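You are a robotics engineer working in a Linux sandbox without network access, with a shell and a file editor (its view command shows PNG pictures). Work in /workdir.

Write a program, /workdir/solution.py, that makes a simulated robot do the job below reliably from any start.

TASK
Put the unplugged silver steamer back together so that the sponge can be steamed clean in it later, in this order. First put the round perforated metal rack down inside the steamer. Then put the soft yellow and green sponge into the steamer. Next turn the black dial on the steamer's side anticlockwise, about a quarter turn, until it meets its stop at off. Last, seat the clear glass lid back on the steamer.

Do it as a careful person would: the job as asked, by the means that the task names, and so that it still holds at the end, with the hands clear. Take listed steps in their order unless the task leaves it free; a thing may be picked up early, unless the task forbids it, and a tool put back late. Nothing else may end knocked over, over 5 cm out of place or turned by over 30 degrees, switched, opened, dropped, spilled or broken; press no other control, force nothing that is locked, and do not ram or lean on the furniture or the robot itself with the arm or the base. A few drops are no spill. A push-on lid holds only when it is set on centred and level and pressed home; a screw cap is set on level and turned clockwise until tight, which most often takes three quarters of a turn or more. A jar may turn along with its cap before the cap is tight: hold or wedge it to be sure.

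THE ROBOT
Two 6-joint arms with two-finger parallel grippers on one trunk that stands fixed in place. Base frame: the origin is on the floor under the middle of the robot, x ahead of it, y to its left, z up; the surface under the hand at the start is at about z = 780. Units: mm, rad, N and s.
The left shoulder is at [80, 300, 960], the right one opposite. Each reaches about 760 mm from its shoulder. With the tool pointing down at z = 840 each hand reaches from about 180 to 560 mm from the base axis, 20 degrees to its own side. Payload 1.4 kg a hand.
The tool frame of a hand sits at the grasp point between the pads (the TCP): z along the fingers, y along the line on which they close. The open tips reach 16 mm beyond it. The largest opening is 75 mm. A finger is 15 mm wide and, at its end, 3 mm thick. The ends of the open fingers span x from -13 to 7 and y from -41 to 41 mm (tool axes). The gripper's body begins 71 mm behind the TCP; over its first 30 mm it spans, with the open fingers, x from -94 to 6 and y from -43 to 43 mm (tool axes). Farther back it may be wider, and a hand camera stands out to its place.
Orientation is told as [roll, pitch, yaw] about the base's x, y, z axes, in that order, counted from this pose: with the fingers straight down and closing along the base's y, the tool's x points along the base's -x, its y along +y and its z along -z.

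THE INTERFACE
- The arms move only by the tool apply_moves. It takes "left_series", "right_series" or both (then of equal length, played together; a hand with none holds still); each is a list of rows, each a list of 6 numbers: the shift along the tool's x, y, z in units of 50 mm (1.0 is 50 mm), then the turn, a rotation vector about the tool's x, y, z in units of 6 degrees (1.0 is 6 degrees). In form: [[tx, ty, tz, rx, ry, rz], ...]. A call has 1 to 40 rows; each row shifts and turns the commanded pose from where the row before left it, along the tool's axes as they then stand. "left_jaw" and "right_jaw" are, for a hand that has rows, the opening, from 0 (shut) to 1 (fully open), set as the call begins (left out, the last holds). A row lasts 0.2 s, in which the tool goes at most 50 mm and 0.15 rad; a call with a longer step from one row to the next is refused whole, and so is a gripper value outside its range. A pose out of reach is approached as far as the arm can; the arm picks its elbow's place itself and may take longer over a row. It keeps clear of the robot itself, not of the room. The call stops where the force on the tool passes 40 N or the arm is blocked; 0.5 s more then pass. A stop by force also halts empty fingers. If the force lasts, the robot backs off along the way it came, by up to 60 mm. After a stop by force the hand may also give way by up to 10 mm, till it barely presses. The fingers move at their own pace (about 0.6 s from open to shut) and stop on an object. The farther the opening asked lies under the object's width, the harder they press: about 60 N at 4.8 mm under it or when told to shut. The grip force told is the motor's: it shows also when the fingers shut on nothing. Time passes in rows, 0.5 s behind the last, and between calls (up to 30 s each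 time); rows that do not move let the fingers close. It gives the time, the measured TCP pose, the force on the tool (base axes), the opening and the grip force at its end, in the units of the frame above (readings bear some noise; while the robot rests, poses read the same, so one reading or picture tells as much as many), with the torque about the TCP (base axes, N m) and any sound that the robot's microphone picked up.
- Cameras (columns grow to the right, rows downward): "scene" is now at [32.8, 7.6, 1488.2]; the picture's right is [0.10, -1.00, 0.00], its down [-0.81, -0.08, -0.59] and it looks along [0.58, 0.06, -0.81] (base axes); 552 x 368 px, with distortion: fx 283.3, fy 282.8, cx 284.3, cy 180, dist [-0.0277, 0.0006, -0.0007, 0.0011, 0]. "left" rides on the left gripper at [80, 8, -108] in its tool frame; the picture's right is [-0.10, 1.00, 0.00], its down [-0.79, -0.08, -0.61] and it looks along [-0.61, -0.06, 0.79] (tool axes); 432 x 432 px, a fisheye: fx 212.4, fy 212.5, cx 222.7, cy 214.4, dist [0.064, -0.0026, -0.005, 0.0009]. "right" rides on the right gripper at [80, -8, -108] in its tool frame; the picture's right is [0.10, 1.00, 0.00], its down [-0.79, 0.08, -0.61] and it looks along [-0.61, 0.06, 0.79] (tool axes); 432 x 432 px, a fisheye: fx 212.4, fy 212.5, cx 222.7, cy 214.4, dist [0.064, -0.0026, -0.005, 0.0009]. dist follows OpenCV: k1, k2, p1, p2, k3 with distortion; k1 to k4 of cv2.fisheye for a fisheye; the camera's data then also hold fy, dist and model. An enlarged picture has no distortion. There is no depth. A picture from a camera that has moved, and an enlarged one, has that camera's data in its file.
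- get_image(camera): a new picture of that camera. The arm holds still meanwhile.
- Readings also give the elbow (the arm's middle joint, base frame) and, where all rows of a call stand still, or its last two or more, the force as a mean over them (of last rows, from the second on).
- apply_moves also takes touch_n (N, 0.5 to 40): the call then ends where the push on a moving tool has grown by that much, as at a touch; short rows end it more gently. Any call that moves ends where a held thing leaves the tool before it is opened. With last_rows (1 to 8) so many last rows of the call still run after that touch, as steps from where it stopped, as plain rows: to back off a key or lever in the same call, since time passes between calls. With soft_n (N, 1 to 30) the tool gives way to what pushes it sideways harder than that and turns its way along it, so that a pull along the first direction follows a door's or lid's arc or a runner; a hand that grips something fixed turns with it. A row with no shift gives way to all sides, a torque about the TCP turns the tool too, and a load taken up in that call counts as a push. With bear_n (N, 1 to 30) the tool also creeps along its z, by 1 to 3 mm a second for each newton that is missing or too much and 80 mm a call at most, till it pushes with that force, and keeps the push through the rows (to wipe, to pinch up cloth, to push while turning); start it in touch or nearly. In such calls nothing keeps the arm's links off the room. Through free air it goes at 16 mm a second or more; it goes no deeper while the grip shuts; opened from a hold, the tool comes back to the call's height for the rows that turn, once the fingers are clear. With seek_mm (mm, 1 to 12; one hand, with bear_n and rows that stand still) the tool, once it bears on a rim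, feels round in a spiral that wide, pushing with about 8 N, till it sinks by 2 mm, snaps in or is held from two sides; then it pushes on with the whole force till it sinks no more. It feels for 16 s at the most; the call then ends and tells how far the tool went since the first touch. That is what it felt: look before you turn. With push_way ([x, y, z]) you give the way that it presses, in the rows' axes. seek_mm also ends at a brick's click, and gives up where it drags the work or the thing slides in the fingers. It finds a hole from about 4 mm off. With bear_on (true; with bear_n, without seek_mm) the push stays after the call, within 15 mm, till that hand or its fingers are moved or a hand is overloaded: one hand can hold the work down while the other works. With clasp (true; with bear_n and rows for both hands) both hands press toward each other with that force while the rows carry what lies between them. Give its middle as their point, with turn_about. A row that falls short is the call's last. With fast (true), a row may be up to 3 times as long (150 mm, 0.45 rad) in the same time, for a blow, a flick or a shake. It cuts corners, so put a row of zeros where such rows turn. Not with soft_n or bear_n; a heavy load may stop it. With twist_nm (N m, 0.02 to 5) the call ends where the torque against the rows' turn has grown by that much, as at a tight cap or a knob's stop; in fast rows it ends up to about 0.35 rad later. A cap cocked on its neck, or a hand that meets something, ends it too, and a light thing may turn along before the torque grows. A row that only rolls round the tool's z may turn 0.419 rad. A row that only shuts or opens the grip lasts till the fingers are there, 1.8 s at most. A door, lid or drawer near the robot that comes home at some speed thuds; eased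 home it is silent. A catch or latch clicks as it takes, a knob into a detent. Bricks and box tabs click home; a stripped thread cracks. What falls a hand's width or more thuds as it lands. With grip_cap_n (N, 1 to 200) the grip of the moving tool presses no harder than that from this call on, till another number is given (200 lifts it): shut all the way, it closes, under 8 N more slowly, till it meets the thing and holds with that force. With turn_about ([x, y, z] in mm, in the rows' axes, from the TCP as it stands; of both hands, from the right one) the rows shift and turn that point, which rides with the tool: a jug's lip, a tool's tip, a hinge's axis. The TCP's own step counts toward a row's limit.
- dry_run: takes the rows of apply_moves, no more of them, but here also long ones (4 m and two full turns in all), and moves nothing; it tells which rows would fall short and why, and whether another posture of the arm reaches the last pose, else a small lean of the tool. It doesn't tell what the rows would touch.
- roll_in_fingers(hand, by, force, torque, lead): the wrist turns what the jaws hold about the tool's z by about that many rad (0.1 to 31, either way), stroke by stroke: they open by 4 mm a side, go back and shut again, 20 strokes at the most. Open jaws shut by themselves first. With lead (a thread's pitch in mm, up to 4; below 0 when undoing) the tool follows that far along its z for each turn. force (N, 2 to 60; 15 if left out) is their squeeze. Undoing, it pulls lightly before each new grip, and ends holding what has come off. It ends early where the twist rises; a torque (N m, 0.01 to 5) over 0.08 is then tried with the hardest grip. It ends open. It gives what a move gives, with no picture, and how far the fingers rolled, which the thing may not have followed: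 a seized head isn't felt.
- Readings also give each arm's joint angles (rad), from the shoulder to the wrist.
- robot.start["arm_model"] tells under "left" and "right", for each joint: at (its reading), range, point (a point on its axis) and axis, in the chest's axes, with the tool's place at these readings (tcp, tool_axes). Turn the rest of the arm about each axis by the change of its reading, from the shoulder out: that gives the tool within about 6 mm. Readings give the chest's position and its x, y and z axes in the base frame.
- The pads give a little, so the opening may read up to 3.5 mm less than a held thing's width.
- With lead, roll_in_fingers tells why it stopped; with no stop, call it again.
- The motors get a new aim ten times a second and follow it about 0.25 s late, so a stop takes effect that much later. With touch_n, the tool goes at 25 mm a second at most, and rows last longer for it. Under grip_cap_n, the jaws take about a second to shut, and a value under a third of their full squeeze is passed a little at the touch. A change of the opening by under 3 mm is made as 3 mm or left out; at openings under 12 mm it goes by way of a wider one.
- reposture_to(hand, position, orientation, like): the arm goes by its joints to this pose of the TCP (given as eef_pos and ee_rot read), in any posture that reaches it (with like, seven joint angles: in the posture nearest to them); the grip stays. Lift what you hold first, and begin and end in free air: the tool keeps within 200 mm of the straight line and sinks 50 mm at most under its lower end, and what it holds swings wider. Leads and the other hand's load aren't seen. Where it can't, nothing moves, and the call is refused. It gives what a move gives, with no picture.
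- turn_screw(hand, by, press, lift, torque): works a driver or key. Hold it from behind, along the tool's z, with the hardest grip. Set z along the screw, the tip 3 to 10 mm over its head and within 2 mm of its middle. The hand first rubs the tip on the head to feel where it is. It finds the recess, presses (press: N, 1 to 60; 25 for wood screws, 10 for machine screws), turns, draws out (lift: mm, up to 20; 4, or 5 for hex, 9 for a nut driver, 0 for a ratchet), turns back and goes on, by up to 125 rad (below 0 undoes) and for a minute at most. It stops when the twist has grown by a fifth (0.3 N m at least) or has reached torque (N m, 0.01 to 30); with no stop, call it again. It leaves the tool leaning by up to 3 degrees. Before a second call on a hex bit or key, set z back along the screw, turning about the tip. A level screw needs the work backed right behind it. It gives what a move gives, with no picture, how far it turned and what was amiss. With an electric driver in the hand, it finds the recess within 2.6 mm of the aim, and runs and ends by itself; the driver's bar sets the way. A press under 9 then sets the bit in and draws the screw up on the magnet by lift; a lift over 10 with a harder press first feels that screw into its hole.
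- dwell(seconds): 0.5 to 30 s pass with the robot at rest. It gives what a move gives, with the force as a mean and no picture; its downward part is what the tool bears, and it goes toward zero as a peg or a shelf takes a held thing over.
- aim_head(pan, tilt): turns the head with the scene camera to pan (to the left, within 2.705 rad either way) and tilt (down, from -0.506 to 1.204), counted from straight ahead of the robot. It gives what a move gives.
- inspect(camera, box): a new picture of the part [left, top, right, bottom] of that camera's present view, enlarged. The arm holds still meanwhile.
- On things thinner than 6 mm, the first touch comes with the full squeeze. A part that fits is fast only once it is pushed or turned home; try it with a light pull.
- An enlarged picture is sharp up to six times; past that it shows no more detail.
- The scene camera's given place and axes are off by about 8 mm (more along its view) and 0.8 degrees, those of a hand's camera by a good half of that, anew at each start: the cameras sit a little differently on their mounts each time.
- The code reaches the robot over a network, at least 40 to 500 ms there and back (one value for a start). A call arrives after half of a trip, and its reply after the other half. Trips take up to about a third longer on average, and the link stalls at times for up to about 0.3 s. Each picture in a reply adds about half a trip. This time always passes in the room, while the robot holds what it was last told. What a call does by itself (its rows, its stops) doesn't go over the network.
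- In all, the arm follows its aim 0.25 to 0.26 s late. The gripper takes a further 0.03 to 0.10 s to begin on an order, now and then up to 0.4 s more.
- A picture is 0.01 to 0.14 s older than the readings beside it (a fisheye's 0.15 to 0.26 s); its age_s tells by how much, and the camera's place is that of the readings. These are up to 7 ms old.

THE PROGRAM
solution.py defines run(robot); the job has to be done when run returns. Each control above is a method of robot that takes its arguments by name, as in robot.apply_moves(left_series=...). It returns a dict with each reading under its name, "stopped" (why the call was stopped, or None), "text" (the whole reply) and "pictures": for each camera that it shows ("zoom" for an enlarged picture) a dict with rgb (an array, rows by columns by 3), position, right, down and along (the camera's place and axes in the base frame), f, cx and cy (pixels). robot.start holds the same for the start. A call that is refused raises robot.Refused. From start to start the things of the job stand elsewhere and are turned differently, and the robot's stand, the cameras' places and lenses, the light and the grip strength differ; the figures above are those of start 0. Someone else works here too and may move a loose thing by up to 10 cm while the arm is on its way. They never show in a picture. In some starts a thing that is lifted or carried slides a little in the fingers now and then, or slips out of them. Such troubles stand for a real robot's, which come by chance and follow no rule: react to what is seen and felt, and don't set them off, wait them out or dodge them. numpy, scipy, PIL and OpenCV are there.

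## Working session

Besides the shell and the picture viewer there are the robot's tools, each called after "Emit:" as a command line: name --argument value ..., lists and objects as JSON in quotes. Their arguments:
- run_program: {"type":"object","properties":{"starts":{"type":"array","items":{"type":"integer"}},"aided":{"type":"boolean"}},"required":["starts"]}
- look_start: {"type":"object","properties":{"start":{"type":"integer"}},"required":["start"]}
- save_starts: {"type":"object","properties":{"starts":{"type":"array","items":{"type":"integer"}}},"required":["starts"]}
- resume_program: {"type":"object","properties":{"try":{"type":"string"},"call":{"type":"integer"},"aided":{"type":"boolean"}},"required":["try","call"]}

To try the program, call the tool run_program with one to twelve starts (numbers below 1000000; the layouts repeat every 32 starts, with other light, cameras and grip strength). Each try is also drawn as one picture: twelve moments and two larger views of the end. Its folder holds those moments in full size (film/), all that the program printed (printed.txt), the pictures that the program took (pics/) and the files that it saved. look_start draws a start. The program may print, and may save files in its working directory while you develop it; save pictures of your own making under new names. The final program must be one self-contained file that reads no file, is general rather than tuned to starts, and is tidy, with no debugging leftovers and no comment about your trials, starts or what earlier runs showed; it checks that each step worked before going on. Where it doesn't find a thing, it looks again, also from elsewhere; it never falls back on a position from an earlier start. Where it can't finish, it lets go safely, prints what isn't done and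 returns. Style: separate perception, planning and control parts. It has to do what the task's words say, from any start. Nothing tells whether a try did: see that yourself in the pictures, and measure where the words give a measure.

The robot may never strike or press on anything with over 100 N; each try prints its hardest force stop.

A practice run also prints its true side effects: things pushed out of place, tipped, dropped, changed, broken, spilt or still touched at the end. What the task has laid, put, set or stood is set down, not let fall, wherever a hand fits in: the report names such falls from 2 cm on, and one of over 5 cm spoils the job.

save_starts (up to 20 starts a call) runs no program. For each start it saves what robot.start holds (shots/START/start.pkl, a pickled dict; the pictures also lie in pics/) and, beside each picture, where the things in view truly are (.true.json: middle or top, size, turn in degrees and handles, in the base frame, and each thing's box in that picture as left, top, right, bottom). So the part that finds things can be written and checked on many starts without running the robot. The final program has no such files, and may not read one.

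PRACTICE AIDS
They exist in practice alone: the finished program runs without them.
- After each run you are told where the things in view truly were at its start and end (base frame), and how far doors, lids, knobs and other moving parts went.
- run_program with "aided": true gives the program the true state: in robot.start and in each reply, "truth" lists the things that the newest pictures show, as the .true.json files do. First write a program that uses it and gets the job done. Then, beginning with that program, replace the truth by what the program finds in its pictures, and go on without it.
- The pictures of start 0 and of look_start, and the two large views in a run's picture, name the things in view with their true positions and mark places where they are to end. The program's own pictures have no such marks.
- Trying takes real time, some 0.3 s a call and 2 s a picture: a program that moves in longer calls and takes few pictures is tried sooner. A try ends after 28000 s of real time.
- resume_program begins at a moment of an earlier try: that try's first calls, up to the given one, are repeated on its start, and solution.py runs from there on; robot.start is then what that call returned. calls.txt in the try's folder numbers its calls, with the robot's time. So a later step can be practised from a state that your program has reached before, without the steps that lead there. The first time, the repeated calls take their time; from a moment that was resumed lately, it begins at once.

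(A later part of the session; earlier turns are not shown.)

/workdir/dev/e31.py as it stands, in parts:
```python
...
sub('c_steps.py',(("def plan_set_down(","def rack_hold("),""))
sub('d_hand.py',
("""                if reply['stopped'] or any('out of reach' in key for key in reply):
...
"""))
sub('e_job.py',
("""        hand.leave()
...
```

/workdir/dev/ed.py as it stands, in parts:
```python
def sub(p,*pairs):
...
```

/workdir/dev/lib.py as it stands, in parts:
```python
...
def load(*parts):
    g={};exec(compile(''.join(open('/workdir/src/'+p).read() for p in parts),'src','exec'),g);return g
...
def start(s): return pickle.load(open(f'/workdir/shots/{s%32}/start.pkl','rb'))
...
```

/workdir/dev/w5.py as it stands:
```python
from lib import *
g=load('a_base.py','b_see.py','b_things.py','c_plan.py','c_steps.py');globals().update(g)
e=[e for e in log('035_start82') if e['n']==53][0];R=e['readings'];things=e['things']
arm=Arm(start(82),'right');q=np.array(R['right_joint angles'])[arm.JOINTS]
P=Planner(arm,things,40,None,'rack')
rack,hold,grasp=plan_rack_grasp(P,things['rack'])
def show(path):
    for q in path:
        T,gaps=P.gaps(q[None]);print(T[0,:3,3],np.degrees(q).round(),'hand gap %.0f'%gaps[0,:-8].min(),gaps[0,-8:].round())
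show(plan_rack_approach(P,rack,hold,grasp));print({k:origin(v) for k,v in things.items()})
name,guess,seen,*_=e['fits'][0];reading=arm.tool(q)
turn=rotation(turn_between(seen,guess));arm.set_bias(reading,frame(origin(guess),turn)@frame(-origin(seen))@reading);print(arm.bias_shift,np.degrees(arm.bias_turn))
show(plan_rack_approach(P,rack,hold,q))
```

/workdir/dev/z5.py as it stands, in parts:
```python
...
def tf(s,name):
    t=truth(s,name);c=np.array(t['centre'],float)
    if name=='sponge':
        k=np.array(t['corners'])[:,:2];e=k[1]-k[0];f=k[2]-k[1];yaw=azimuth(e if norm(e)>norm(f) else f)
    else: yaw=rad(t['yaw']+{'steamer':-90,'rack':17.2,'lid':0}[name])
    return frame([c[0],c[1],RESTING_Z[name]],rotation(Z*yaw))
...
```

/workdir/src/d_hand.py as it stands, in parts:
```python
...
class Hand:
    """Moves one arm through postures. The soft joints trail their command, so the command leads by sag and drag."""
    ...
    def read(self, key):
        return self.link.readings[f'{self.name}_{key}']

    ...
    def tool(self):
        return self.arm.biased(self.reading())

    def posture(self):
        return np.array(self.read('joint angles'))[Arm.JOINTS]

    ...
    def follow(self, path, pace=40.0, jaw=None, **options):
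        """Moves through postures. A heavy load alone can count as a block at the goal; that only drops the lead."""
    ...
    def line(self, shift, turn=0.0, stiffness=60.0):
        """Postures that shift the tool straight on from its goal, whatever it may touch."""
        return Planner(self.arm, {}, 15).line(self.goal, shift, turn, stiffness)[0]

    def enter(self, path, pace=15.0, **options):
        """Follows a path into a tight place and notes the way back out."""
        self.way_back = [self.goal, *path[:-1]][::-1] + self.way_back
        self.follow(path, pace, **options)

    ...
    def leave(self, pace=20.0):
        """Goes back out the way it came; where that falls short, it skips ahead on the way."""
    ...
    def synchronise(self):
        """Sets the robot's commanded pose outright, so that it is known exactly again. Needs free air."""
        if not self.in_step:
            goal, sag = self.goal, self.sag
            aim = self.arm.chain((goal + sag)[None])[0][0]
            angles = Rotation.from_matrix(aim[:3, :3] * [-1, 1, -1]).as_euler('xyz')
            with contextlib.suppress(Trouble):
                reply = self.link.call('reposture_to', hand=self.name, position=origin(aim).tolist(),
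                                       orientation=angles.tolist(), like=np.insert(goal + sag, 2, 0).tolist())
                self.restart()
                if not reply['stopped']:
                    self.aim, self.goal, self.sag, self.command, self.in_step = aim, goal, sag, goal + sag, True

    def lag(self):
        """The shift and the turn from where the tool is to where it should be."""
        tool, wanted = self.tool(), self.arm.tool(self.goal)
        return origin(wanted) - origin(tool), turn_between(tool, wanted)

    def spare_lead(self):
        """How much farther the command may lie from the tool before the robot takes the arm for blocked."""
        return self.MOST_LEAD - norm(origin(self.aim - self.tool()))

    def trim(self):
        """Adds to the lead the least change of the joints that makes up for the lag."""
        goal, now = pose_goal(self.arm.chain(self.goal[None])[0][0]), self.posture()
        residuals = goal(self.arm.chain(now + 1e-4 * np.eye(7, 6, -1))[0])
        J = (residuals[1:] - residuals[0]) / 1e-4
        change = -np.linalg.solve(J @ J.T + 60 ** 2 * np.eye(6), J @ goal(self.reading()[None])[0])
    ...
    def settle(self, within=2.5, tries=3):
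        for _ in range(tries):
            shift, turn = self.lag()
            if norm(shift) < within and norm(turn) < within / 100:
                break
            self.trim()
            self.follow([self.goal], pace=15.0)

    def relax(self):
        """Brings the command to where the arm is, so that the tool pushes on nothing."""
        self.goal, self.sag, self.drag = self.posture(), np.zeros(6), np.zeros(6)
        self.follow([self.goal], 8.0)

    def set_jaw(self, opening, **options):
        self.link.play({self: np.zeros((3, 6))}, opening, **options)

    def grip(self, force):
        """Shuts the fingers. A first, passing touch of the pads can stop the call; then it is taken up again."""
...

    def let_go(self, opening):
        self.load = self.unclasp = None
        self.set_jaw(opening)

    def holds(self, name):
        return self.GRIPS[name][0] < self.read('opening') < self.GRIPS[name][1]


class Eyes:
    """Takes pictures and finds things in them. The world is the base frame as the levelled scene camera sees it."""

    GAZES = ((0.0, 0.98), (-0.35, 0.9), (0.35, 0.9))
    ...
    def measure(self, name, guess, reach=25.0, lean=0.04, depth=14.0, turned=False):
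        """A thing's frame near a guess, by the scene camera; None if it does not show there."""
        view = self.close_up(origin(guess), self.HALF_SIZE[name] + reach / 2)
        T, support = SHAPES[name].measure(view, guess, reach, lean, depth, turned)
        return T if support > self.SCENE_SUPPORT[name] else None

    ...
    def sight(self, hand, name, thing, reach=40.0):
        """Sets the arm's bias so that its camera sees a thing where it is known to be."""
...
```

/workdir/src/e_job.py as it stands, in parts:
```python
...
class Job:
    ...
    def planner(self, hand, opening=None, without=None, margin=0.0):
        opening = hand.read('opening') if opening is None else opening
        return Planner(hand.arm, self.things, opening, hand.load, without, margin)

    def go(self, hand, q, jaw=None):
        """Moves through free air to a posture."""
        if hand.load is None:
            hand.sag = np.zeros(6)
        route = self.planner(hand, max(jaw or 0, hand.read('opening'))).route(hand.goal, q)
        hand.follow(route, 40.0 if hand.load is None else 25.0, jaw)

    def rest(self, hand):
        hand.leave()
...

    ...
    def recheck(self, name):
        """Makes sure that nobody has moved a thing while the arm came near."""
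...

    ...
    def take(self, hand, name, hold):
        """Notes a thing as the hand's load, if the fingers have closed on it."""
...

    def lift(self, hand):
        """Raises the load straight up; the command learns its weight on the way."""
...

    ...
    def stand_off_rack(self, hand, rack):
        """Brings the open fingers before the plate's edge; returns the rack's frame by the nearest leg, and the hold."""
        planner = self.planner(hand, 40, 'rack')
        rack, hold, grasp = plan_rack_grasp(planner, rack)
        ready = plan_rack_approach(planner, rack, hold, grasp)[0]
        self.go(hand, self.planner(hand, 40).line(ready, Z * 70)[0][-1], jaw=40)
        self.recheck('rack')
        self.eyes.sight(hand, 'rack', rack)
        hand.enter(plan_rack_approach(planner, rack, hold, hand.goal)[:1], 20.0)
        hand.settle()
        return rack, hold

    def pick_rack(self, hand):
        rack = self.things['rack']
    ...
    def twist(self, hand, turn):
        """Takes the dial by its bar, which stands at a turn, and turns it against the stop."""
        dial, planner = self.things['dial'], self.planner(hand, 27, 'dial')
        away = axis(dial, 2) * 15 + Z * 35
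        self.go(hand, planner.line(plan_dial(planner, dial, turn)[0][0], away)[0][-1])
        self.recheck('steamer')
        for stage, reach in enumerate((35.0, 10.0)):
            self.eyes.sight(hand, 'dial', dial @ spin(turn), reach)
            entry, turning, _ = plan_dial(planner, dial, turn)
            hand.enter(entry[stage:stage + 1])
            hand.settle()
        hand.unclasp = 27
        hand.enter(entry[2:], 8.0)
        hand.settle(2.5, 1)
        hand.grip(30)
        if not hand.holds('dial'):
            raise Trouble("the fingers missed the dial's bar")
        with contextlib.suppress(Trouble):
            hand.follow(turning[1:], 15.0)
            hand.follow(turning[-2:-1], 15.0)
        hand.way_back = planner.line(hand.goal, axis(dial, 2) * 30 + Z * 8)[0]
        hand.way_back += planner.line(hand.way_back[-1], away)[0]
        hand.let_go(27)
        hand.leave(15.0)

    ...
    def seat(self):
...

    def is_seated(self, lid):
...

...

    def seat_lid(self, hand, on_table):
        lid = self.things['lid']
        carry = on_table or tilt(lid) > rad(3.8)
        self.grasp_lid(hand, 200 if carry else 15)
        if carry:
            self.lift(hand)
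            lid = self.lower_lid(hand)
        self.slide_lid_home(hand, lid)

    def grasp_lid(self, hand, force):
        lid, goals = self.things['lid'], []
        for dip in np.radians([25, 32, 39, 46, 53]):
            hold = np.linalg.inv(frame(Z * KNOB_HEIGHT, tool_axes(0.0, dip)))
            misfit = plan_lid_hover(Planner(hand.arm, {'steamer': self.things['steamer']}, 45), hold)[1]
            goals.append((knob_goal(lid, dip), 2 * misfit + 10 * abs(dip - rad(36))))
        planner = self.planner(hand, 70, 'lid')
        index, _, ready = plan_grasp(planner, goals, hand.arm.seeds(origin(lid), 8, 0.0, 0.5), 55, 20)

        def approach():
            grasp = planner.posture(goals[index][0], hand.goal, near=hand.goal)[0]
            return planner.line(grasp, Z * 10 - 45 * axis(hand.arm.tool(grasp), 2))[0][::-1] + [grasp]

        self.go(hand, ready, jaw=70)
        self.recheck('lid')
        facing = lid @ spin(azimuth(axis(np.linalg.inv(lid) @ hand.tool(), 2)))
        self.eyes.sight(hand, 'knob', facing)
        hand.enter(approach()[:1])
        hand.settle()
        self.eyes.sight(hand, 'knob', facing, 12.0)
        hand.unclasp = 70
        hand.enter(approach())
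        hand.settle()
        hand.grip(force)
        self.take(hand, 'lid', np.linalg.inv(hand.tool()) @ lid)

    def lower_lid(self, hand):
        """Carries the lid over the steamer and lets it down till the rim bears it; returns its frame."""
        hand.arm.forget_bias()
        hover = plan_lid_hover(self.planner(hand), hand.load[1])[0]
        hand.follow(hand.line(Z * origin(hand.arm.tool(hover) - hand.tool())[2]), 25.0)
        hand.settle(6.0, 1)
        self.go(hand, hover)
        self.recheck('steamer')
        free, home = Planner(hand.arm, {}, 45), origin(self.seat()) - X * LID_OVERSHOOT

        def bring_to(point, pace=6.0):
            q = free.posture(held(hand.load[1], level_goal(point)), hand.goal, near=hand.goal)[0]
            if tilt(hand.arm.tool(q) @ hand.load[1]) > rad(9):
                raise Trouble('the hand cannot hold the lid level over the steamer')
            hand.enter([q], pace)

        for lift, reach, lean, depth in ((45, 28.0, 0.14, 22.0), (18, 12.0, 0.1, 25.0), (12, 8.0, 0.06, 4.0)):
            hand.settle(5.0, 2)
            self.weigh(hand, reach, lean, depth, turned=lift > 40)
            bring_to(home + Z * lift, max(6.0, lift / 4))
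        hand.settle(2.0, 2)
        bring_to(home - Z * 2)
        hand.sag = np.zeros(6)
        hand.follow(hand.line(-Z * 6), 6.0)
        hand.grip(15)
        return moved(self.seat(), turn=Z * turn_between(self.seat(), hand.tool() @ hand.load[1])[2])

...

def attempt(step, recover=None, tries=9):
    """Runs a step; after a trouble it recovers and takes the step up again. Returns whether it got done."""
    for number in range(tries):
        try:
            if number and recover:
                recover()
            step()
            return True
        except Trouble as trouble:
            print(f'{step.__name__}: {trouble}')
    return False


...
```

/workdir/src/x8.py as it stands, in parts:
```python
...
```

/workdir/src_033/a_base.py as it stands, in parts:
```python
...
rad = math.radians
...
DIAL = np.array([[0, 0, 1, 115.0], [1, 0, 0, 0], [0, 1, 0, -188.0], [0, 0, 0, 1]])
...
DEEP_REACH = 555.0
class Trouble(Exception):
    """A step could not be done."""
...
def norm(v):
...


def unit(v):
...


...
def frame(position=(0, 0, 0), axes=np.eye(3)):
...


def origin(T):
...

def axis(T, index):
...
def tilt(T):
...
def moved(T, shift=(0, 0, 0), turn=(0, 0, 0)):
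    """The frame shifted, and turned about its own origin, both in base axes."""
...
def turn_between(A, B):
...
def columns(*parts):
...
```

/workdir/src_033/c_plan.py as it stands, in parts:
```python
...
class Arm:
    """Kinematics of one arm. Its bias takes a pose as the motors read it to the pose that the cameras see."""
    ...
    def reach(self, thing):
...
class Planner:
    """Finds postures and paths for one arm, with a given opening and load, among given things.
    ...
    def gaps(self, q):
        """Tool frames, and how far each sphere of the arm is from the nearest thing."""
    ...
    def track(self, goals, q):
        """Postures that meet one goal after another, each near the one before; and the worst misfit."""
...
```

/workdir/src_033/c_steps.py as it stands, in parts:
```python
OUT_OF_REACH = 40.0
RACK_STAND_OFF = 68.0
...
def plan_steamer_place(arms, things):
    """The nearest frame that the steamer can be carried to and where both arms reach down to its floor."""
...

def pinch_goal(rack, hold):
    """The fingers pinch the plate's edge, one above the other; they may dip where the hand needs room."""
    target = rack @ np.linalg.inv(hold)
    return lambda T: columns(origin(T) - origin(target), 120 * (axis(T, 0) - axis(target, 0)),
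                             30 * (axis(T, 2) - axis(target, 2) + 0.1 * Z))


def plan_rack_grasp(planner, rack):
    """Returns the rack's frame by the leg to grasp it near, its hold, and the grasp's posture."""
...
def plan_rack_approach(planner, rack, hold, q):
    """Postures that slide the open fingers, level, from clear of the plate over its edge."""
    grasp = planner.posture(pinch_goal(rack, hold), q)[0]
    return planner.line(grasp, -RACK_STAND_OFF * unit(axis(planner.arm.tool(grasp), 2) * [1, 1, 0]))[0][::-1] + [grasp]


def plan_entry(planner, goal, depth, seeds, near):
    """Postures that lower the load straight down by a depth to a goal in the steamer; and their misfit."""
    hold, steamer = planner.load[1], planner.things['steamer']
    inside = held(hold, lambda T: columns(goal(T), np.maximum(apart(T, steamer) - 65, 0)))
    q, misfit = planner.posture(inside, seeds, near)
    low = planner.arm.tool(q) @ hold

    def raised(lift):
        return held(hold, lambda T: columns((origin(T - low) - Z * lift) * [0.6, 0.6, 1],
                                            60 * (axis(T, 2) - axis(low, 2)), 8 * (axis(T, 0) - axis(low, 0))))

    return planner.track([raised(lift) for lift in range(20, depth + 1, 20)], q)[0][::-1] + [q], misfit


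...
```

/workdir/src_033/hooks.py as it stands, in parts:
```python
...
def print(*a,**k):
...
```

```bash
cd /workdir/runs; f(){ grep -vE 'PLUG|TRUE (rack|sponge)|measure<find ' $1/trace.txt | sed -E 's/<seat_lid//; s/<lower_lid//; s/<grasp_lid//; s/; the commanded.*//' | cut -c1-140; }; f 035_start77 | grep -B14 -A8 '!! 201' | grep -v 'TRUE dial'; echo; f 035_start78 | grep -B14 -A8 '!! 218' | grep -v 'TRUE dial'
```

```text
  191 l lower_lid [ 440  -57 1066][-41  33   0] lag [ 0  2 -9] 1.9 sag [0 0 0 0 0 0] F [2 0 3] op 42.3
  192 l jaw grip [ 440  -57 1066][-41  33   0] op 42.7
    193 fit held lid measure<slide_lid_home 0.46 [ 435.5  -52.5 1017.1] yaw 42 tilt 1.6 high -130 off [-4. -3.  4.] [-1.  1. -0.]
      TRUE lid c [439.0, -51.0, 1050.0] y -47.0 t 1
  194 l slide_lid_home [ 442  -55 1066][-42  33   0] lag [ 1  3 -8] 2.0 sag [0 0 0 0 0 0] F [ 2 -2  1] op 42.7
    195 fit held lid measure<slide_lid_home 0.44 [ 435.2  -52.5 1016.9] yaw 42 tilt 2.2 high -132 off [-0.  0. -0.] [-0.  0.  0.]
      TRUE lid c [440.0, -48.0, 1049.0] y -47.0 t 2
  196 l slide_lid_home [ 443  -52 1064][-42  34   0] lag [ 2  4 -7] 1.8 sag [0 0 0 0 0 0] F [ 1 -2  0] op 42.7
    197 fit held lid measure<slide_lid_home 0.42 [ 436.4  -49.8 1014.8] yaw 41 tilt 2.5 high -152 off [ 1.  3. -2.] [ 0.  1. -1.]
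      TRUE lid c [442.0, -46.0, 1045.0] y -48.0 t 0
  198 l slide_lid_home [ 446  -51 1060][-42  34   1] lag [ 4  4 -2] 1.3 sag [0 0 0 0 0 0] F [-4  1 -3] op 42.7
    199 fit held lid measure<slide_lid_home 0.43 [ 440.3  -48.1 1010.7] yaw 42 tilt 0.8 high -125 off [ 4.  2. -4.] [ 1. -2.  0.]
  200 l relax<slide_lid_home [ 445  -51 1060][-42  34   0] lag [1 1 1] 0.5 sag [0 0 0 0 0 0] F [-4  4 -3] op 42.7
      TRUE steamer c [442.0, -48.0, 900.0] y -140.0 t 0
   !! 201 stopped in row 1 (left hand): the force on the tool passed its limit at 40 N (the readings are from after the stop)
  201 l jaw let_go<slide_lid_home [ 448  -60 1080][-43  30   0] op 47.9
PRINT put_lid: a move fell short: stopped in row 1 (left hand): the force on the tool passed its limit at 40 N (the readings are from after 
  202 l leave<rest [ 410  -14 1105][-41  37   1] lag [ 0 -3 15] 3.7 sag [0 0 0 0 0 0] F [-1  0 -3] op 47.9
  204 l go<rest [ 232  628 1010][63 60  0] lag [ 2 -1 -1] 0.6 sag [0 0 0 0 0 0] F [2 3 1] op 47.9
    221 fit lid measure<find_lid_on_steamer 0.62 [ 440.3  -47.6 1011.1] yaw 132 tilt 0.1 high -177 off [ 0.  2. -2.] [-0.  0.  1.]

  210 l bring_to [ 593   -5 1111][-29  27   1] lag [0 0 3] 0.2 sag [ 0 -1 -3 -4  1  0] F [-12   6 -10] op 43.1
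    211 fit held lid measure<weigh 0.48 [ 587.6   -6.4 1054.3] yaw -64 tilt 1.6 high -25 off [-1. -2.  0.] [-0.  0. -0.]
      TRUE lid c [601.0, -9.0, 1058.0] y -153.0 t 1
  212 l bring_to [ 599   -8 1084][-28  29   1] lag [-1  0  5] 0.5 sag [ 0 -1 -3 -4  1  0] F [ 2 -1 -2] op 43.0
    213 fit held lid measure<weigh 0.44 [ 591.3   -6.6 1026.9] yaw -66 tilt 0.8 high 130 off [-2. -0. -0.] [ 0.  0. -2.]
      TRUE lid c [604.0, -10.0, 1051.0] y -153.0 t 1
  214 l bring_to [ 601   -9 1076][-28  29   1] lag [-3  1  6] 0.3 sag [ 0 -1 -3 -4  1  0] F [ 3 -2 -4] op 43.0
      TRUE lid c [602.0, -9.0, 1051.0] y -153.0 t 1
  215 l settle [ 598   -8 1077][-28  29   1] lag [-1  0  6] 0.4 sag [ 0 -1 -3 -3  0  0] F [ 3 -2 -5] op 43.0
      TRUE lid c [600.0, -8.0, 1059.0] y -153.0 t 1
  216 l settle [ 596   -7 1086][-28  29   0] lag [ 1 -1 -3] 0.3 sag [ 0 -2 -4 -3  0  0] F [ 7 -4 -2] op 43.0
      TRUE lid c [601.0, -8.0, 1046.0] y -153.0 t 1
  217 l bring_to [ 597   -7 1073][-28  29   1] lag [ 1 -1 -4] 0.3 sag [ 0 -2 -4 -3  0  0] F [12 -6  1] op 43.0
      TRUE lid c [595.0, -9.0, 1049.0] y -153.0 t 2
   !! 218 stopped in row 14 (left hand): the force on the tool passed its limit at 40 N (the readings are from after the stop)
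  218 l lower_lid [ 595   -9 1079][-29  27   0] lag [ 0  0 -1] 0.2 sag [0 0 0 0 0 0] F [-2  1  2] op 42.6
PRINT put_lid: a move fell short: stopped in row 14 (left hand): the force on the tool passed its limit at 40 N (the readings are from after
      TRUE lid c [527.0, 31.0, 1093.0] y -154.0 t 10
  219 l leave<put_back [ 521   30 1125][-29  36   0] lag [ 2 -2 51] 8.6 sag [0 0 0 0 0 0] F [10 -5  2] op 42.5
      TRUE lid c [526.0, 31.0, 1095.0] y -154.0 t 10
      TRUE lid c [526.0, 31.0, 1128.0] y -154.0 t 15
  221 l settle<put_back [ 518   31 1160][-29  31   0] lag [ 5 -3 16] 3.8 sag [ 0 -1 -1 -1  0  0] F [ 8 -5  1] op 42.5
```

```bash
cd /workdir/runs; f(){ grep -vE 'PLUG|TRUE (rack|sponge)|measure<find ' $1/trace.txt | sed -E 's/<turn_dial//; s/<twist//; s/; the commanded.*//; s/sag \[[^]]*\]//' | cut -c1-140; }; f 035_start73 | grep -B17 'fingers missed'; echo; f 035_start77 | grep -B16 'fingers missed'; f 035_start77 | awk '/fingers missed/{c++} c==2' | head -24
```

```text
    plan_dial 42
    plan_dial 15
  181 r go<read_dial [ 492 -124  894][76 40  1] lag [-2 -1 -1] 0.5  F [-3  0  0] op 26.8
    dial_turn 0.54 turn -2
    plan_dial 15
  184 r go [ 491 -130  869][75  7 90] lag [-1  0 -1] 0.4  F [ 1 -2  2] op 26.8
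    187 fit dial sight 0.47 [511.4 -75.8 824.3] yaw -12 tilt 91.9 high 78 off [ 8. -5. -8.] [ 4. 10.  0.]
    plan_dial 15
  188 r twist [ 494 -115  834][76  8 90] lag [ 0  0 -1] 0.4  F [-5 -1  2] op 26.8
    190 fit dial sight 0.52 [498.1 -68.7 831.3] yaw -14 tilt 89.0 high 76 off [-5.  2. -1.] [-2. -6. -1.]
    plan_dial 15
  191 r twist [ 495 -105  831][77  8 90] lag [ 1 -1  3] 0.3  F [ 4  0 -3] op 26.8
  192 r settle [ 495 -106  833][76  8 90] lag [0 0 1] 0.3  F [ 3  0 -3] op 26.8
  193 r twist [501 -87 838][77  8 90] lag [-1  1 -4] 0.5  F [-3 -1  3] op 26.8
  194 r settle [503 -87 837][77  8 89] lag [-2  0 -3] 0.7  F [-3 -1  3] op 27.1
      TRUE dial c [506.0, -72.0, 832.0] n 119.4
  195 r jaw grip [503 -86 839][78  7 89] op 21.1
PRINT turn_dial: the fingers missed the dial's bar

  103 r go<read_dial [342  75 888][-36  46  10] lag [2 2 0] 0.5  F [-1  0  1] op 27.3
    dial_turn 0.56 turn -8
    plan_dial 17
  106 r go [336  86 871][-20  12 -84] lag [0 1 1] 0.3  F [ 1 -9  1] op 27.3
    109 fit dial sight 0.41 [366.4  48.8 837.5] yaw -143 tilt 90.1 high -53 off [-5.  6.  5.] [ 2. -3. -1.]
    plan_dial 17
  110 r twist [348  80 835][-17  10 -84] lag [1 0 0] 0.5  F [-2  8 -2] op 27.3
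    112 fit dial sight 0.50 [376.1  42.7 831.5] yaw -143 tilt 90.4 high -53 off [ 5.  0. -0.] [-4.  4. -1.]
    plan_dial 19
  113 r twist [341  67 832][-18   8 -85] lag [ 1 -1  3] 0.3  F [-1  2  0] op 27.3
  114 r settle [342  65 835][-18   8 -85] lag [ 1  1 -1] 0.4  F [ 0 -3  0] op 27.3
      TRUE dial c [375.0, 44.0, 832.0] n 120.1
  115 r twist [357  50 839][-21   8 -85] lag [-1  2 -4] 0.2  F [ 0  4 -1] op 27.3
  116 r settle [357  52 836][-21   8 -85] lag [-1  0 -1] 0.2  F [-1  7 -1] op 27.3
      TRUE dial c [375.0, 44.0, 832.0] n 119.2
  117 r jaw grip [357  53 838][-20   7 -86] op 21.0
PRINT turn_dial: the fingers missed the dial's bar
--
    plan_dial 32
    plan_dial 17
  123 r go<read_dial [342  74 888][-37  46   9] lag [ 1  3 -1] 0.4  F [-2 -2  1] op 26.9
    dial_turn 0.56 turn -8
    plan_dial 17
  126 r go [337  86 870][-20  13 -84] lag [-1  2  1] 0.1  F [-1  3  0] op 26.9
    129 fit dial sight 0.43 [366.2  48.6 837.6] yaw -143 tilt 90.2 high -53 off [-5.  6.  6.] [ 2. -3. -1.]
    plan_dial 17
  130 r twist [348  78 833][-18  10 -84] lag [1 2 2] 0.5  F [-1  2 -1] op 26.9
  131 r settle [349  78 835][-18   9 -84] lag [0 2 1] 0.6  F [ 0 -8  3] op 26.9
    133 fit dial sight 0.48 [375.7  43.2 831.4] yaw -143 tilt 90.3 high -53 off [ 4.  1. -1.] [-3.  3. -1.]
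    plan_dial 19
  134 r twist [343  67 835][-18   8 -85] lag [0 0 0] 0.8  F [ 1 -5  1] op 26.9
  135 r twist [357  51 835][-20   8 -86] lag [-1  1 -1] 0.9  F [ 0 -8  1] op 26.9
      TRUE dial c [375.0, 44.0, 832.0] n 118.3
  136 r jaw grip [357  52 838][-20   8 -85] op 21.0
PRINT turn_dial: the fingers missed the dial's bar
PRINT turn_dial: the fingers missed the dial's bar
  137 r jaw let_go<recover [357  52 838][-20   8 -85] op 26.9
  138 r leave<rest [339  82 868][-18  11 -82] lag [-2 -1 -2] 1.3  F [ 0  2 -1] op 26.9
  139 r go<rest [ 235 -627 1006][-62  61   0] lag [-2  0  4] 0.8  F [ 1  0 -2] op 26.9
    plan_dial 32
    plan_dial 17
  142 r go<read_dial [343  75 888][-37  46  10] lag [ 1  2 -1] 0.2  F [-1 -1  1] op 26.9
    dial_turn 0.59 turn -7
    plan_dial 17
  145 r go [337  85 871][-20  13 -84] lag [-1  3  1] 0.4  F [ 1 -7  2] op 26.9
    148 fit dial sight 0.39 [366.7  48.6 837.4] yaw -142 tilt 89.8 high -52 off [-5.  6.  5.] [ 7. -8. -0.]
    plan_dial 15
  149 r twist [351  78 829][-19  11 -84] lag [0 3 6] 0.3  F [-2  4 -1] op 26.9
  150 r settle [352  82 842][-19  11 -84] lag [-1 -1 -7] 0.2  F [ 2 -4  0] op 26.9
  151 r settle [351  82 837][-19  11 -82] lag [ 0 -1 -1] 1.2  F [ 0 -2  3] op 26.9
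    153 fit dial sight 0.49 [375.9  44.6 831.5] yaw -143 tilt 90.5 high -53 off [ 5.  2. -0.] [-6.  7. -1.]
    plan_dial 18
  154 r twist [345  68 836][-18   8 -85] lag [ 0  0 -1] 0.4  F [ 0 -5  0] op 26.9
  155 r twist [355  53 833][-19   8 -85] lag [ 1 -1  2] 1.1  F [-2  6 -2] op 26.9
      TRUE dial c [375.0, 44.0, 832.0] n 116.5
  156 r jaw grip [354  52 832][-20   9 -85] op 10.1
      TRUE steamer c [442.0, -49.0, 900.0] y -140.0 t 0
      TRUE dial c [368.0, 40.0, 832.0] n 210.0
   !! 157 None [('heard', 'click, click')]
```

```bash
cd /workdir/dev; python - <<'E'
from ed import sub
sub('d_hand.py',(("    def relax(self):","    def set_jaw(self"),""),
(("    def let_go(self, opening):","    def holds(self"),'''    def let_go(self, opening):
        self.load = None
        self.set_jaw(opening)
        self.unclasp = None

    def release(self, opening):
        """Opens the fingers where the hand is, and takes all lead off the command as they open."""
        self.load, self.goal, self.sag, self.drag = None, self.posture(), np.zeros(6), np.zeros(6)
        self.follow([self.goal], 15.0, opening)

'''))
sub('e_job.py',
(("    def seat_lid(self, hand, on_table):","        lid, goals = self.things['lid'], []"),'''    def seat_lid(self, hand, on_table):
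        """Carries the lid to its seat. One that lies on the rim is slid there, unless its edge has dipped in."""
        lid = self.things['lid']
        self.reach_round_knob(hand)
        if on_table or tilt(lid) > rad(3.8):
            hand.grip(200)
            self.take(hand, 'lid', np.linalg.inv(hand.tool()) @ lid)
            self.lift(hand)
            lid = self.lower_lid(hand)
        self.slide_lid_home(hand, lid)
        hand.way_back = hand.line(Z * 25 - 60 * axis(hand.tool(), 2))
        hand.let_go(70)
        hand.leave(15.0)
        self.rest(hand)

    def reach_round_knob(self, hand):
'''),
("""        hand.settle()
        hand.grip(force)
        self.take(hand, 'lid', np.linalg.inv(hand.tool()) @ lid)
""","        hand.settle()\n"),
('''lets it down till the rim bears it; returns its frame."""''','''sets it down on the rim; returns its frame."""'''),
(("        bring_to(home - Z * 2)\n","def attempt"),'''        with contextlib.suppress(Trouble):
            bring_to(home - Z * 2)
        lid = hand.tool() @ hand.load[1]
        self.things['lid'] = moved(self.seat(), turn=Z * turn_between(self.seat(), lid)[2])
        hand.release(70)
        return self.things['lid']

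    def slide_lid_home(self, hand, lid):
        """A lid whose skirt rides on the rim leans; it is drawn toward its low side till it drops in or sticks."""
        for _ in range(7):
            lid = self.eyes.measure('held lid', lid, 8.0, 0.06, 4.0)
            if lid is None or self.is_seated(lid) or norm(hand.lag()[0][:2]) > 8:
                break
            if not hand.holds('lid'):
                hand.grip(15)
            hand.follow(hand.line(4 * unit(axis(lid, 2) * [1, 1, 0])), 3.0)
        if hand.holds('lid'):
            hand.release(70)


'''),
("""        hand.grip(30)
        if not hand.holds('dial'):
""","""        hand.grip(30)
        if hand.read('opening') > Hand.GRIPS['dial'][1]:  # a finger has caught the hub behind the bar
            hand.follow(hand.line(axis(dial, 2) * 5), 3.0, jaw=27)
            hand.grip(30)
        if not hand.holds('dial'):
"""),
(("        planner = self.planner(hand, 40, 'rack')\n        rack, hold, grasp = plan_rack_grasp","        hand.settle()\n        return rack, hold"),
"""        planner = self.planner(hand, 40, 'rack')
        rack, hold, grasp = plan_rack_grasp(planner, rack)
        self.go(hand, self.planner(hand, 40).posture(pinch_goal(rack, hold, RACK_STAND_OFF, 70), grasp)[0], jaw=40)
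        self.recheck('rack')
        self.eyes.sight(hand, 'rack', rack)
        hand.enter(plan_rack_approach(planner, rack, hold, hand.goal)[:1], 20.0)
"""))
sub('c_steps.py',
(("def pinch_goal(rack, hold):","    return lambda T: columns(origin(T) - origin(target), 120"),
'''def pinch_goal(rack, hold, back=0.0, up=0.0):
    """The fingers pinch the plate's edge, one above the other, or stand off from there; they may dip to find room."""
    target = rack @ np.linalg.inv(hold)
    target = moved(target, Z * up - back * axis(target, 2))
'''),
(("    grasp = planner.posture(pinch_goal(rack, hold), q)[0]\n","def plan_entry"),
'''    path, misfit = planner.track([pinch_goal(rack, hold, back) for back in np.linspace(RACK_STAND_OFF, 0, 5)], q)
    if misfit > OUT_OF_REACH:
        raise Trouble('there is no room for the hand beside the rack')
    return path


'''))
E
sed -i 's/^show(plan_rack_approach(P,rack,hold,grasp))/r=Planner(arm,things,40).posture(pinch_goal(rack,hold,68,70),grasp)[0];show([r]+plan_rack_approach(P,rack,hold,r))/' w5.py; python w5.py; cat z5.py
```

```text
[ 518.2 -289.9  910. ] [-13.  35. 142. -80.  62.  87.] hand gap 50 [ 85.  81.  86. 105. 125. 156. 194. 235.]
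[ 517.8 -289.8  845. ] [-13.  40. 139. -69.  64.  81.] hand gap -1 [ 51.  54.  69. 108. 124. 152. 188. 228.]
[ 536.4 -284.7  843.9] [-11.  41. 135. -67.  66.  82.] hand gap -1 [ 50.  48.  58. 107. 133. 156. 188. 226.]
[ 551.3 -281.3  840.8] [-10.  46. 131. -71.  66.  83.] hand gap -0 [ 40.  33.  39.  88. 135. 154. 183. 218.]
[ 567.8 -277.1  840.7] [ -9.  49. 127. -73.  67.  85.] hand gap -0 [ 34.  24.  24.  73. 123. 155. 181. 213.]
[ 583.9 -273.   840.2] [ -9.  53. 123. -76.  67.  86.] hand gap 10 [ 27.  14.   8.  58. 107. 157. 178. 208.]
{'sponge': array([ 416.9, -302.8,  796. ]), 'lid': array([371.5, 297.5, 780. ]), 'steamer': array([ 488.6,    8.5, 1020. ]), 'dial': array([373.6,   9.1, 832. ]), 'rack': array([ 623.1, -227.4,  840. ])}
[-13.   -5.2   9.7] [-1.1 -1.6 -0.2]
[ 517.8 -289.9  843.1] [-12.  41. 135. -62.  65.  81.] hand gap -1 [ 57.  61.  76. 122. 134. 157. 189. 226.]
[ 535.9 -285.   843.5] [-10.  43. 131. -62.  66.  83.] hand gap -1 [ 55.  53.  64. 113. 141. 160. 188. 223.]
[ 551.3 -281.4  840.7] [ -9.  48. 127. -68.  67.  84.] hand gap -0 [ 43.  37.  43.  92. 141. 157. 183. 215.]
[ 567.8 -277.1  840.7] [ -9.  51. 124. -70.  67.  86.] hand gap -0 [ 37.  27.  27.  77. 126. 159. 180. 210.]
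[ 583.9 -273.   840.2] [ -8.  55. 119. -73.  68.  87.] hand gap 10 [ 30.  17.  11.  61. 111. 160. 178. 204.]
from lib import *
import sys
globals().update({k:v for k,v in load('a_base.py','b_see.py','b_things.py','c_plan.py','c_steps.py').items() if k not in('load','start')})
def tf(s,name):
    t=truth(s,name);c=np.array(t['centre'],float)
    if name=='sponge':
        k=np.array(t['corners'])[:,:2];e=k[1]-k[0];f=k[2]-k[1];yaw=azimuth(e if norm(e)>norm(f) else f)
    else: yaw=rad(t['yaw']+{'steamer':-90,'rack':17.2,'lid':0}[name])
    return frame([c[0],c[1],RESTING_Z[name]],rotation(Z*yaw))
def one(s):
    T={n:tf(s,n) for n in('steamer','rack','sponge','lid')};T['dial']=T['steamer']@DIAL;st=start(s);A=[Arm(st,n) for n in('left','right')];o=[]
    W=dict(T)
    if max(a.reach(T['steamer']) for a in A)>DEEP_REACH: W['steamer']=plan_steamer_place(A,T);W['dial']=W['steamer']@DIAL
    P=Planner(A[1],W,40,None,'rack');r,hold,q=plan_rack_grasp(P,T['rack']);o.append(P.posture(pinch_goal(r,hold),q)[1]);o.append(np.degrees(np.arcsin(-axis(A[1].tool(q),2)[2])))
    S={'steamer':W['steamer']}
    o.append(plan_rack_entry(Planner(A[1],S,3,('rack',hold)))[1])
    o.append(min(plan_sponge_entry(Planner(A[1],S,68,('sponge',sponge_hold(rad(d)))))[1] for d in(70,82,94)))
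    o.append(plan_rack_press(Planner(A[0],S,0),moved(W['steamer'],-Z*125)@spin(-azimuth(axis(W['steamer'],0))+rad(60))@frame(axes=rotation(-Y*.7)))[1])
    D={k:T[k] for k in('steamer','lid','dial')}
    o.append(min(plan_dial(Planner(a,D,27,None,'dial'),T['dial'],0.0)[2] for a in A))
    return o
if __name__=='__main__':
    Arm.LIMB_RADII=[float(sys.argv[1])]*2+[52]*6
    for s in range(32): print(s,np.array(one(s)).round().astype(int),flush=True)
```

```bash
cd /workdir/dev; cat > w6.py <<'E'
from z5 import *
rng=np.random.default_rng(1)
for s in range(32):
    T={n:tf(s,n) for n in('steamer','rack','sponge','lid')};T['dial']=T['steamer']@DIAL;st=start(s);A=[Arm(st,n) for n in('left','right')]
    W=dict(T)
    if max(a.reach(T['steamer']) for a in A)>DEEP_REACH: W['steamer']=plan_steamer_place(A,T);W['dial']=W['steamer']@DIAL
    arm=A[1];P=Planner(arm,W,40,None,'rack');r,hold,q=plan_rack_grasp(P,T['rack']);ready=Planner(arm,W,40).posture(pinch_goal(r,hold,68,70),q)[0];o=[]
    for k in range(4):
        arm.bias_shift,arm.bias_turn=rng.normal(0,8,3),rng.normal(0,.03,3)
        goals=[pinch_goal(r,hold,b) for b in np.linspace(68,0,5)];path,m=P.track(goals,ready);Ts=np.array([arm.tool(p) for p in path])
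        err=max(norm(g(t[None])[0,:3]) for g,t in zip(goals,Ts));dips=np.degrees(np.arcsin(-Ts[:,2,2]))
        o.append((m,err,dips.max(),dips[-1],Planner(arm,{'rack':T['rack']},40).gaps(path[0][None])[1][0,:-8].min()))
    o=np.array(o);print(s,*o[:,:4].max(0).round().astype(int),'|',end=' ')
E
python w6.py; cd ..; ./mk.sh hooks.py x8.py
```

```text
0 4 0 10 8 | 1 12 3 23 18 | 2 6 0 12 6 | 3 14 2 29 20 | 4 6 1 8 8 | 5 5 0 10 7 | 6 7 1 11 10 | 7 9 4 20 14 | 8 7 4 12 10 | 9 6 1 11 8 | 10 5 1 11 10 | 11 6 0 13 10 | 12 4 0 9 9 | 13 6 1 10 9 | 14 5 1 10 10 | 15 5 0 10 7 | 16 6 0 10 6 | 17 11 6 19 18 | 18 6 1 12 10 | 19 10 6 19 15 | 20 7 1 14 7 | 21 6 1 10 9 | 22 6 0 10 7 | 23 6 1 9 9 | 24 10 2 13 13 | 25 9 1 17 14 | 26 5 1 9 7 | 27 6 1 11 7 | 28 6 1 9 8 | 29 9 6 7 6 | 30 6 0 11 6 | 31 7 2 14 8 | 
```

Emit:
run_program --starts '[47,83,35,77,78,76,44,52]' --aided true

```text
start 47: the program ran to its end; ended at 189 s after 109 calls; force stops 0; side effects: none; picture: runs/036_start47/film.png
truly, at the start (base frame, mm): steaming rack middle [628.0, -262.0, 810.0], turned -33.0 degrees; food steamer middle [587.0, 40.0, 900.0], turned -72.0 degrees; sponge middle [406.0, -247.0, 796.0]; food steamer heat dial middle [478.0, 4.0, 832.0], turned to 120.0 degrees (shut 210.0, open 0.0); food steamer lid middle [411.0, 327.0, 811.0], turned -180.0 degrees; net mat middle [747.0, -542.0, 782.0], its own corners [[898.0, -680.0, 783.0], [901.0, -407.0, 781.0], [612.0, -389.0, 781.0], [593.0, -677.0, 782.0]], 100% lying open; food steamer plug middle [770.0, -80.0, 801.0], turned 90.0 degrees
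truly, at the end (base frame, mm): steaming rack middle [628.0, -262.0, 810.0], turned -33.0 degrees; food steamer middle [587.0, 40.0, 900.0], turned -72.0 degrees; sponge middle [406.0, -247.0, 796.0]; food steamer heat dial middle [478.0, 4.0, 832.0], turned to 120.0 degrees (shut 210.0, open 0.0); food steamer lid middle [587.0, 41.0, 1045.0], turned -165.0 degrees
truly, parts that move: food steamer heat dial turns from 210 (shut) to 0 (open) degrees: 120 at the start, 120 to 120 on the way, 120 at the end
seated 1 1 1

start 83: the program ran to its end; ended at 231 s after 135 calls; force stops 0; side effects: none; picture: runs/036_start83/film.png
truly, at the start (base frame, mm): steaming rack middle [645.0, -337.0, 810.0], turned 6.0 degrees; food steamer middle [589.0, -69.0, 900.0], turned -75.0 degrees; sponge middle [474.0, -373.0, 796.0]; food steamer heat dial middle [477.0, -98.0, 832.0], turned to 120.0 degrees (shut 210.0, open 0.0); food steamer lid middle [398.0, 248.0, 811.0], turned -142.0 degrees
truly, at the end (base frame, mm): steaming rack middle [645.0, -337.0, 810.0], turned 6.0 degrees; food steamer middle [589.0, -69.0, 900.0], turned -75.0 degrees; sponge middle [474.0, -373.0, 796.0]; food steamer heat dial middle [477.0, -98.0, 832.0], turned to 120.0 degrees (shut 210.0, open 0.0); food steamer lid middle [586.0, -68.0, 1045.0], turned 156.0 degrees
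truly, parts that move: food steamer heat dial turns from 210 (shut) to 0 (open) degrees: 120 at the start, 120 to 120 on the way, 120 at the end
seated 1 1 1

start 35: the program ran to its end; ended at 247 s after 110 calls; force stops 0; side effects: none; picture: runs/036_start35/film.png
truly, at the start (base frame, mm): steaming rack middle [512.0, -278.0, 810.0], turned -6.0 degrees; food steamer middle [503.0, 0.0, 900.0], turned -90.0 degrees; sponge middle [310.0, -330.0, 796.0]; food steamer heat dial middle [388.0, 0.0, 832.0], turned to 120.0 degrees (shut 210.0, open 0.0); food steamer lid middle [479.0, 284.0, 811.0], turned -105.0 degrees; net mat middle [647.0, -542.0, 782.0], its own corners [[798.0, -680.0, 783.0], [801.0, -407.0, 781.0], [512.0, -389.0, 781.0], [493.0, -677.0, 782.0]], 100% lying open; raw flower cracker middle [778.0, 220.0, 786.0]; raw flower cracker middle [759.0, 128.0, 786.0]; food steamer cord middle [715.0, 27.0, 793.0]; net mat middle [713.0, -600.0, 784.0], its own corners [[866.0, -735.0, 783.0], [848.0, -448.0, 782.0], [574.0, -452.0, 782.0], [566.0, -738.0, 785.0]], 100% lying open
truly, at the end (base frame, mm): steaming rack middle [512.0, -278.0, 810.0], turned -6.0 degrees; food steamer middle [503.0, 0.0, 900.0], turned -90.0 degrees; sponge middle [310.0, -330.0, 796.0]; food steamer heat dial middle [388.0, 0.0, 832.0], turned to 120.0 degrees (shut 210.0, open 0.0); food steamer lid middle [503.0, -1.0, 1045.0], turned -94.0 degrees
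truly, parts that move: food steamer heat dial turns from 210 (shut) to 0 (open) degrees: 120 at the start, 120 to 120 on the way, 120 at the end
seated 1 1 1

start 77: the program ran to its end; ended at 172 s after 100 calls; force stops 1, the hardest at 40 N; side effects: steamer lid is still touched; picture: runs/036_start77/film.png
truly, at the start (base frame, mm): steaming rack middle [597.0, -358.0, 810.0], turned 84.0 degrees; food steamer middle [445.0, -47.0, 900.0], turned -142.0 degrees; sponge middle [321.0, -351.0, 796.0]; food steamer heat dial middle [375.0, 44.0, 832.0], turned to 120.0 degrees (shut 210.0, open 0.0); food steamer lid middle [374.0, 239.0, 811.0], turned -89.0 degrees; net mat middle [697.0, -592.0, 782.0], its own corners [[848.0, -730.0, 783.0], [851.0, -457.0, 781.0], [562.0, -439.0, 781.0], [543.0, -727.0, 782.0]], 100% lying open
truly, at the end (base frame, mm): steaming rack middle [597.0, -358.0, 810.0], turned 84.0 degrees; food steamer middle [445.0, -47.0, 900.0], turned -142.0 degrees; sponge middle [321.0, -351.0, 796.0]; food steamer heat dial middle [375.0, 44.0, 832.0], turned to 120.0 degrees (shut 210.0, open 0.0); food steamer lid middle [443.0, -46.0, 1046.0], turned -12.0 degrees; food steamer cord middle [683.0, -83.0, 792.0]
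truly, parts that move: food steamer heat dial turns from 210 (shut) to 0 (open) degrees: 120 at the start, 120 to 120 on the way, 120 at the end
a move fell short: stopped in row 2 (left hand): the force on the tool passed its limit at 40 N (the readings are from after the stop); the commanded pose is now the measured one
seated 1 1

start 78: the program ran to its end; ended at 195 s after 114 calls; force stops 0; side effects: none; picture: runs/036_start78/film.png
truly, at the start (base frame, mm): steaming rack middle [623.0, -272.0, 810.0], turned 100.0 degrees; food steamer middle [591.0, -8.0, 900.0], turned -100.0 degrees; sponge middle [351.0, -219.0, 796.0]; food steamer heat dial middle [477.0, 12.0, 832.0], turned to 120.0 degrees (shut 210.0, open 0.0); food steamer lid middle [460.0, 304.0, 811.0], turned -103.0 degrees; net mat middle [747.0, -542.0, 782.0], its own corners [[898.0, -680.0, 783.0], [901.0, -407.0, 781.0], [612.0, -389.0, 781.0], [593.0, -677.0, 782.0]], 100% lying open
truly, at the end (base frame, mm): steaming rack middle [623.0, -272.0, 810.0], turned 100.0 degrees; food steamer middle [591.0, -8.0, 900.0], turned -100.0 degrees; sponge middle [351.0, -219.0, 796.0]; food steamer heat dial middle [477.0, 12.0, 832.0], turned to 120.0 degrees (shut 210.0, open 0.0); food steamer lid middle [592.0, -8.0, 1045.0], turned -115.0 degrees
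truly, parts that move: food steamer heat dial turns from 210 (shut) to 0 (open) degrees: 120 at the start, 120 to 120 on the way, 120 at the end
seated 1 1 1

start 76: the program ran to its end; ended at 215 s after 127 calls; force stops 0; side effects: none; picture: runs/036_start76/film.png
truly, at the start (base frame, mm): steaming rack middle [643.0, -277.0, 810.0], turned 103.0 degrees; food steamer middle [594.0, -11.0, 900.0], turned -24.0 degrees; sponge middle [442.0, -279.0, 796.0]; food steamer heat dial middle [547.0, -116.0, 832.0], turned to 120.0 degrees (shut 210.0, open 0.0); food steamer lid middle [438.0, 294.0, 811.0], turned -87.0 degrees
truly, at the end (base frame, mm): steaming rack middle [643.0, -277.0, 810.0], turned 103.0 degrees; food steamer middle [594.0, -11.0, 900.0], turned -24.0 degrees; sponge middle [442.0, -279.0, 796.0]; food steamer heat dial middle [547.0, -116.0, 832.0], turned to 120.0 degrees (shut 210.0, open 0.0); food steamer lid middle [594.0, -9.0, 1045.0], turned -98.0 degrees
truly, parts that move: food steamer heat dial turns from 210 (shut) to 0 (open) degrees: 120 at the start, 120 to 120 on the way, 120 at the end
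seated 1 1 1

start 44: the program ran to its end; ended at 223 s after 133 calls; force stops 0; side effects: none; picture: runs/036_start44/film.png
truly, at the start (base frame, mm): steaming rack middle [643.0, -277.0, 810.0], turned 103.0 degrees; food steamer middle [594.0, -11.0, 900.0], turned -24.0 degrees; sponge middle [442.0, -279.0, 796.0]; food steamer heat dial middle [547.0, -116.0, 832.0], turned to 120.0 degrees (shut 210.0, open 0.0); food steamer lid middle [438.0, 294.0, 811.0], turned -87.0 degrees
truly, at the end (base frame, mm): steaming rack middle [643.0, -277.0, 810.0], turned 103.0 degrees; food steamer middle [594.0, -11.0, 900.0], turned -24.0 degrees; sponge middle [442.0, -279.0, 796.0]; food steamer heat dial middle [547.0, -116.0, 832.0], turned to 120.0 degrees (shut 210.0, open 0.0); food steamer lid middle [593.0, -10.0, 1045.0], turned -113.0 degrees
truly, parts that move: food steamer heat dial turns from 210 (shut) to 0 (open) degrees: 120 at the start, 120 to 120 on the way, 120 at the end
seated 1 1 1

start 52: the program ran to its end; ended at 178 s after 112 calls; force stops 1, the hardest at 40 N; side effects: steamer lid broken; picture: runs/036_start52/film.png
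truly, at the start (base frame, mm): steaming rack middle [633.0, -245.0, 810.0], turned -178.0 degrees; food steamer middle [591.0, 44.0, 900.0], turned -91.0 degrees; sponge middle [483.0, -219.0, 796.0]; food steamer heat dial middle [476.0, 47.0, 832.0], turned to 120.0 degrees (shut 210.0, open 0.0); food steamer lid middle [424.0, 334.0, 811.0], turned 74.0 degrees; net mat middle [747.0, -492.0, 782.0], its own corners [[898.0, -630.0, 783.0], [901.0, -357.0, 781.0], [612.0, -339.0, 781.0], [593.0, -627.0, 782.0]], 100% lying open
truly, at the end (base frame, mm): steaming rack middle [633.0, -245.0, 810.0], turned -178.0 degrees; food steamer middle [625.0, 10.0, 900.0], turned -94.0 degrees; sponge middle [483.0, -219.0, 796.0]; food steamer heat dial middle [510.0, 18.0, 832.0], turned to 120.1 degrees (shut 210.0, open 0.0); food steamer lid middle [-5550.0, -1649.0, -59975.0], turned 57.0 degrees; raw flower cracker middle [859.0, 178.0, 786.0]
truly, parts that move: food steamer heat dial turns from 210 (shut) to 0 (open) degrees: 120 at the start, 120 to 120.1 on the way, 120.1 at the end
the fingers missed the lid
seated 1 1
```

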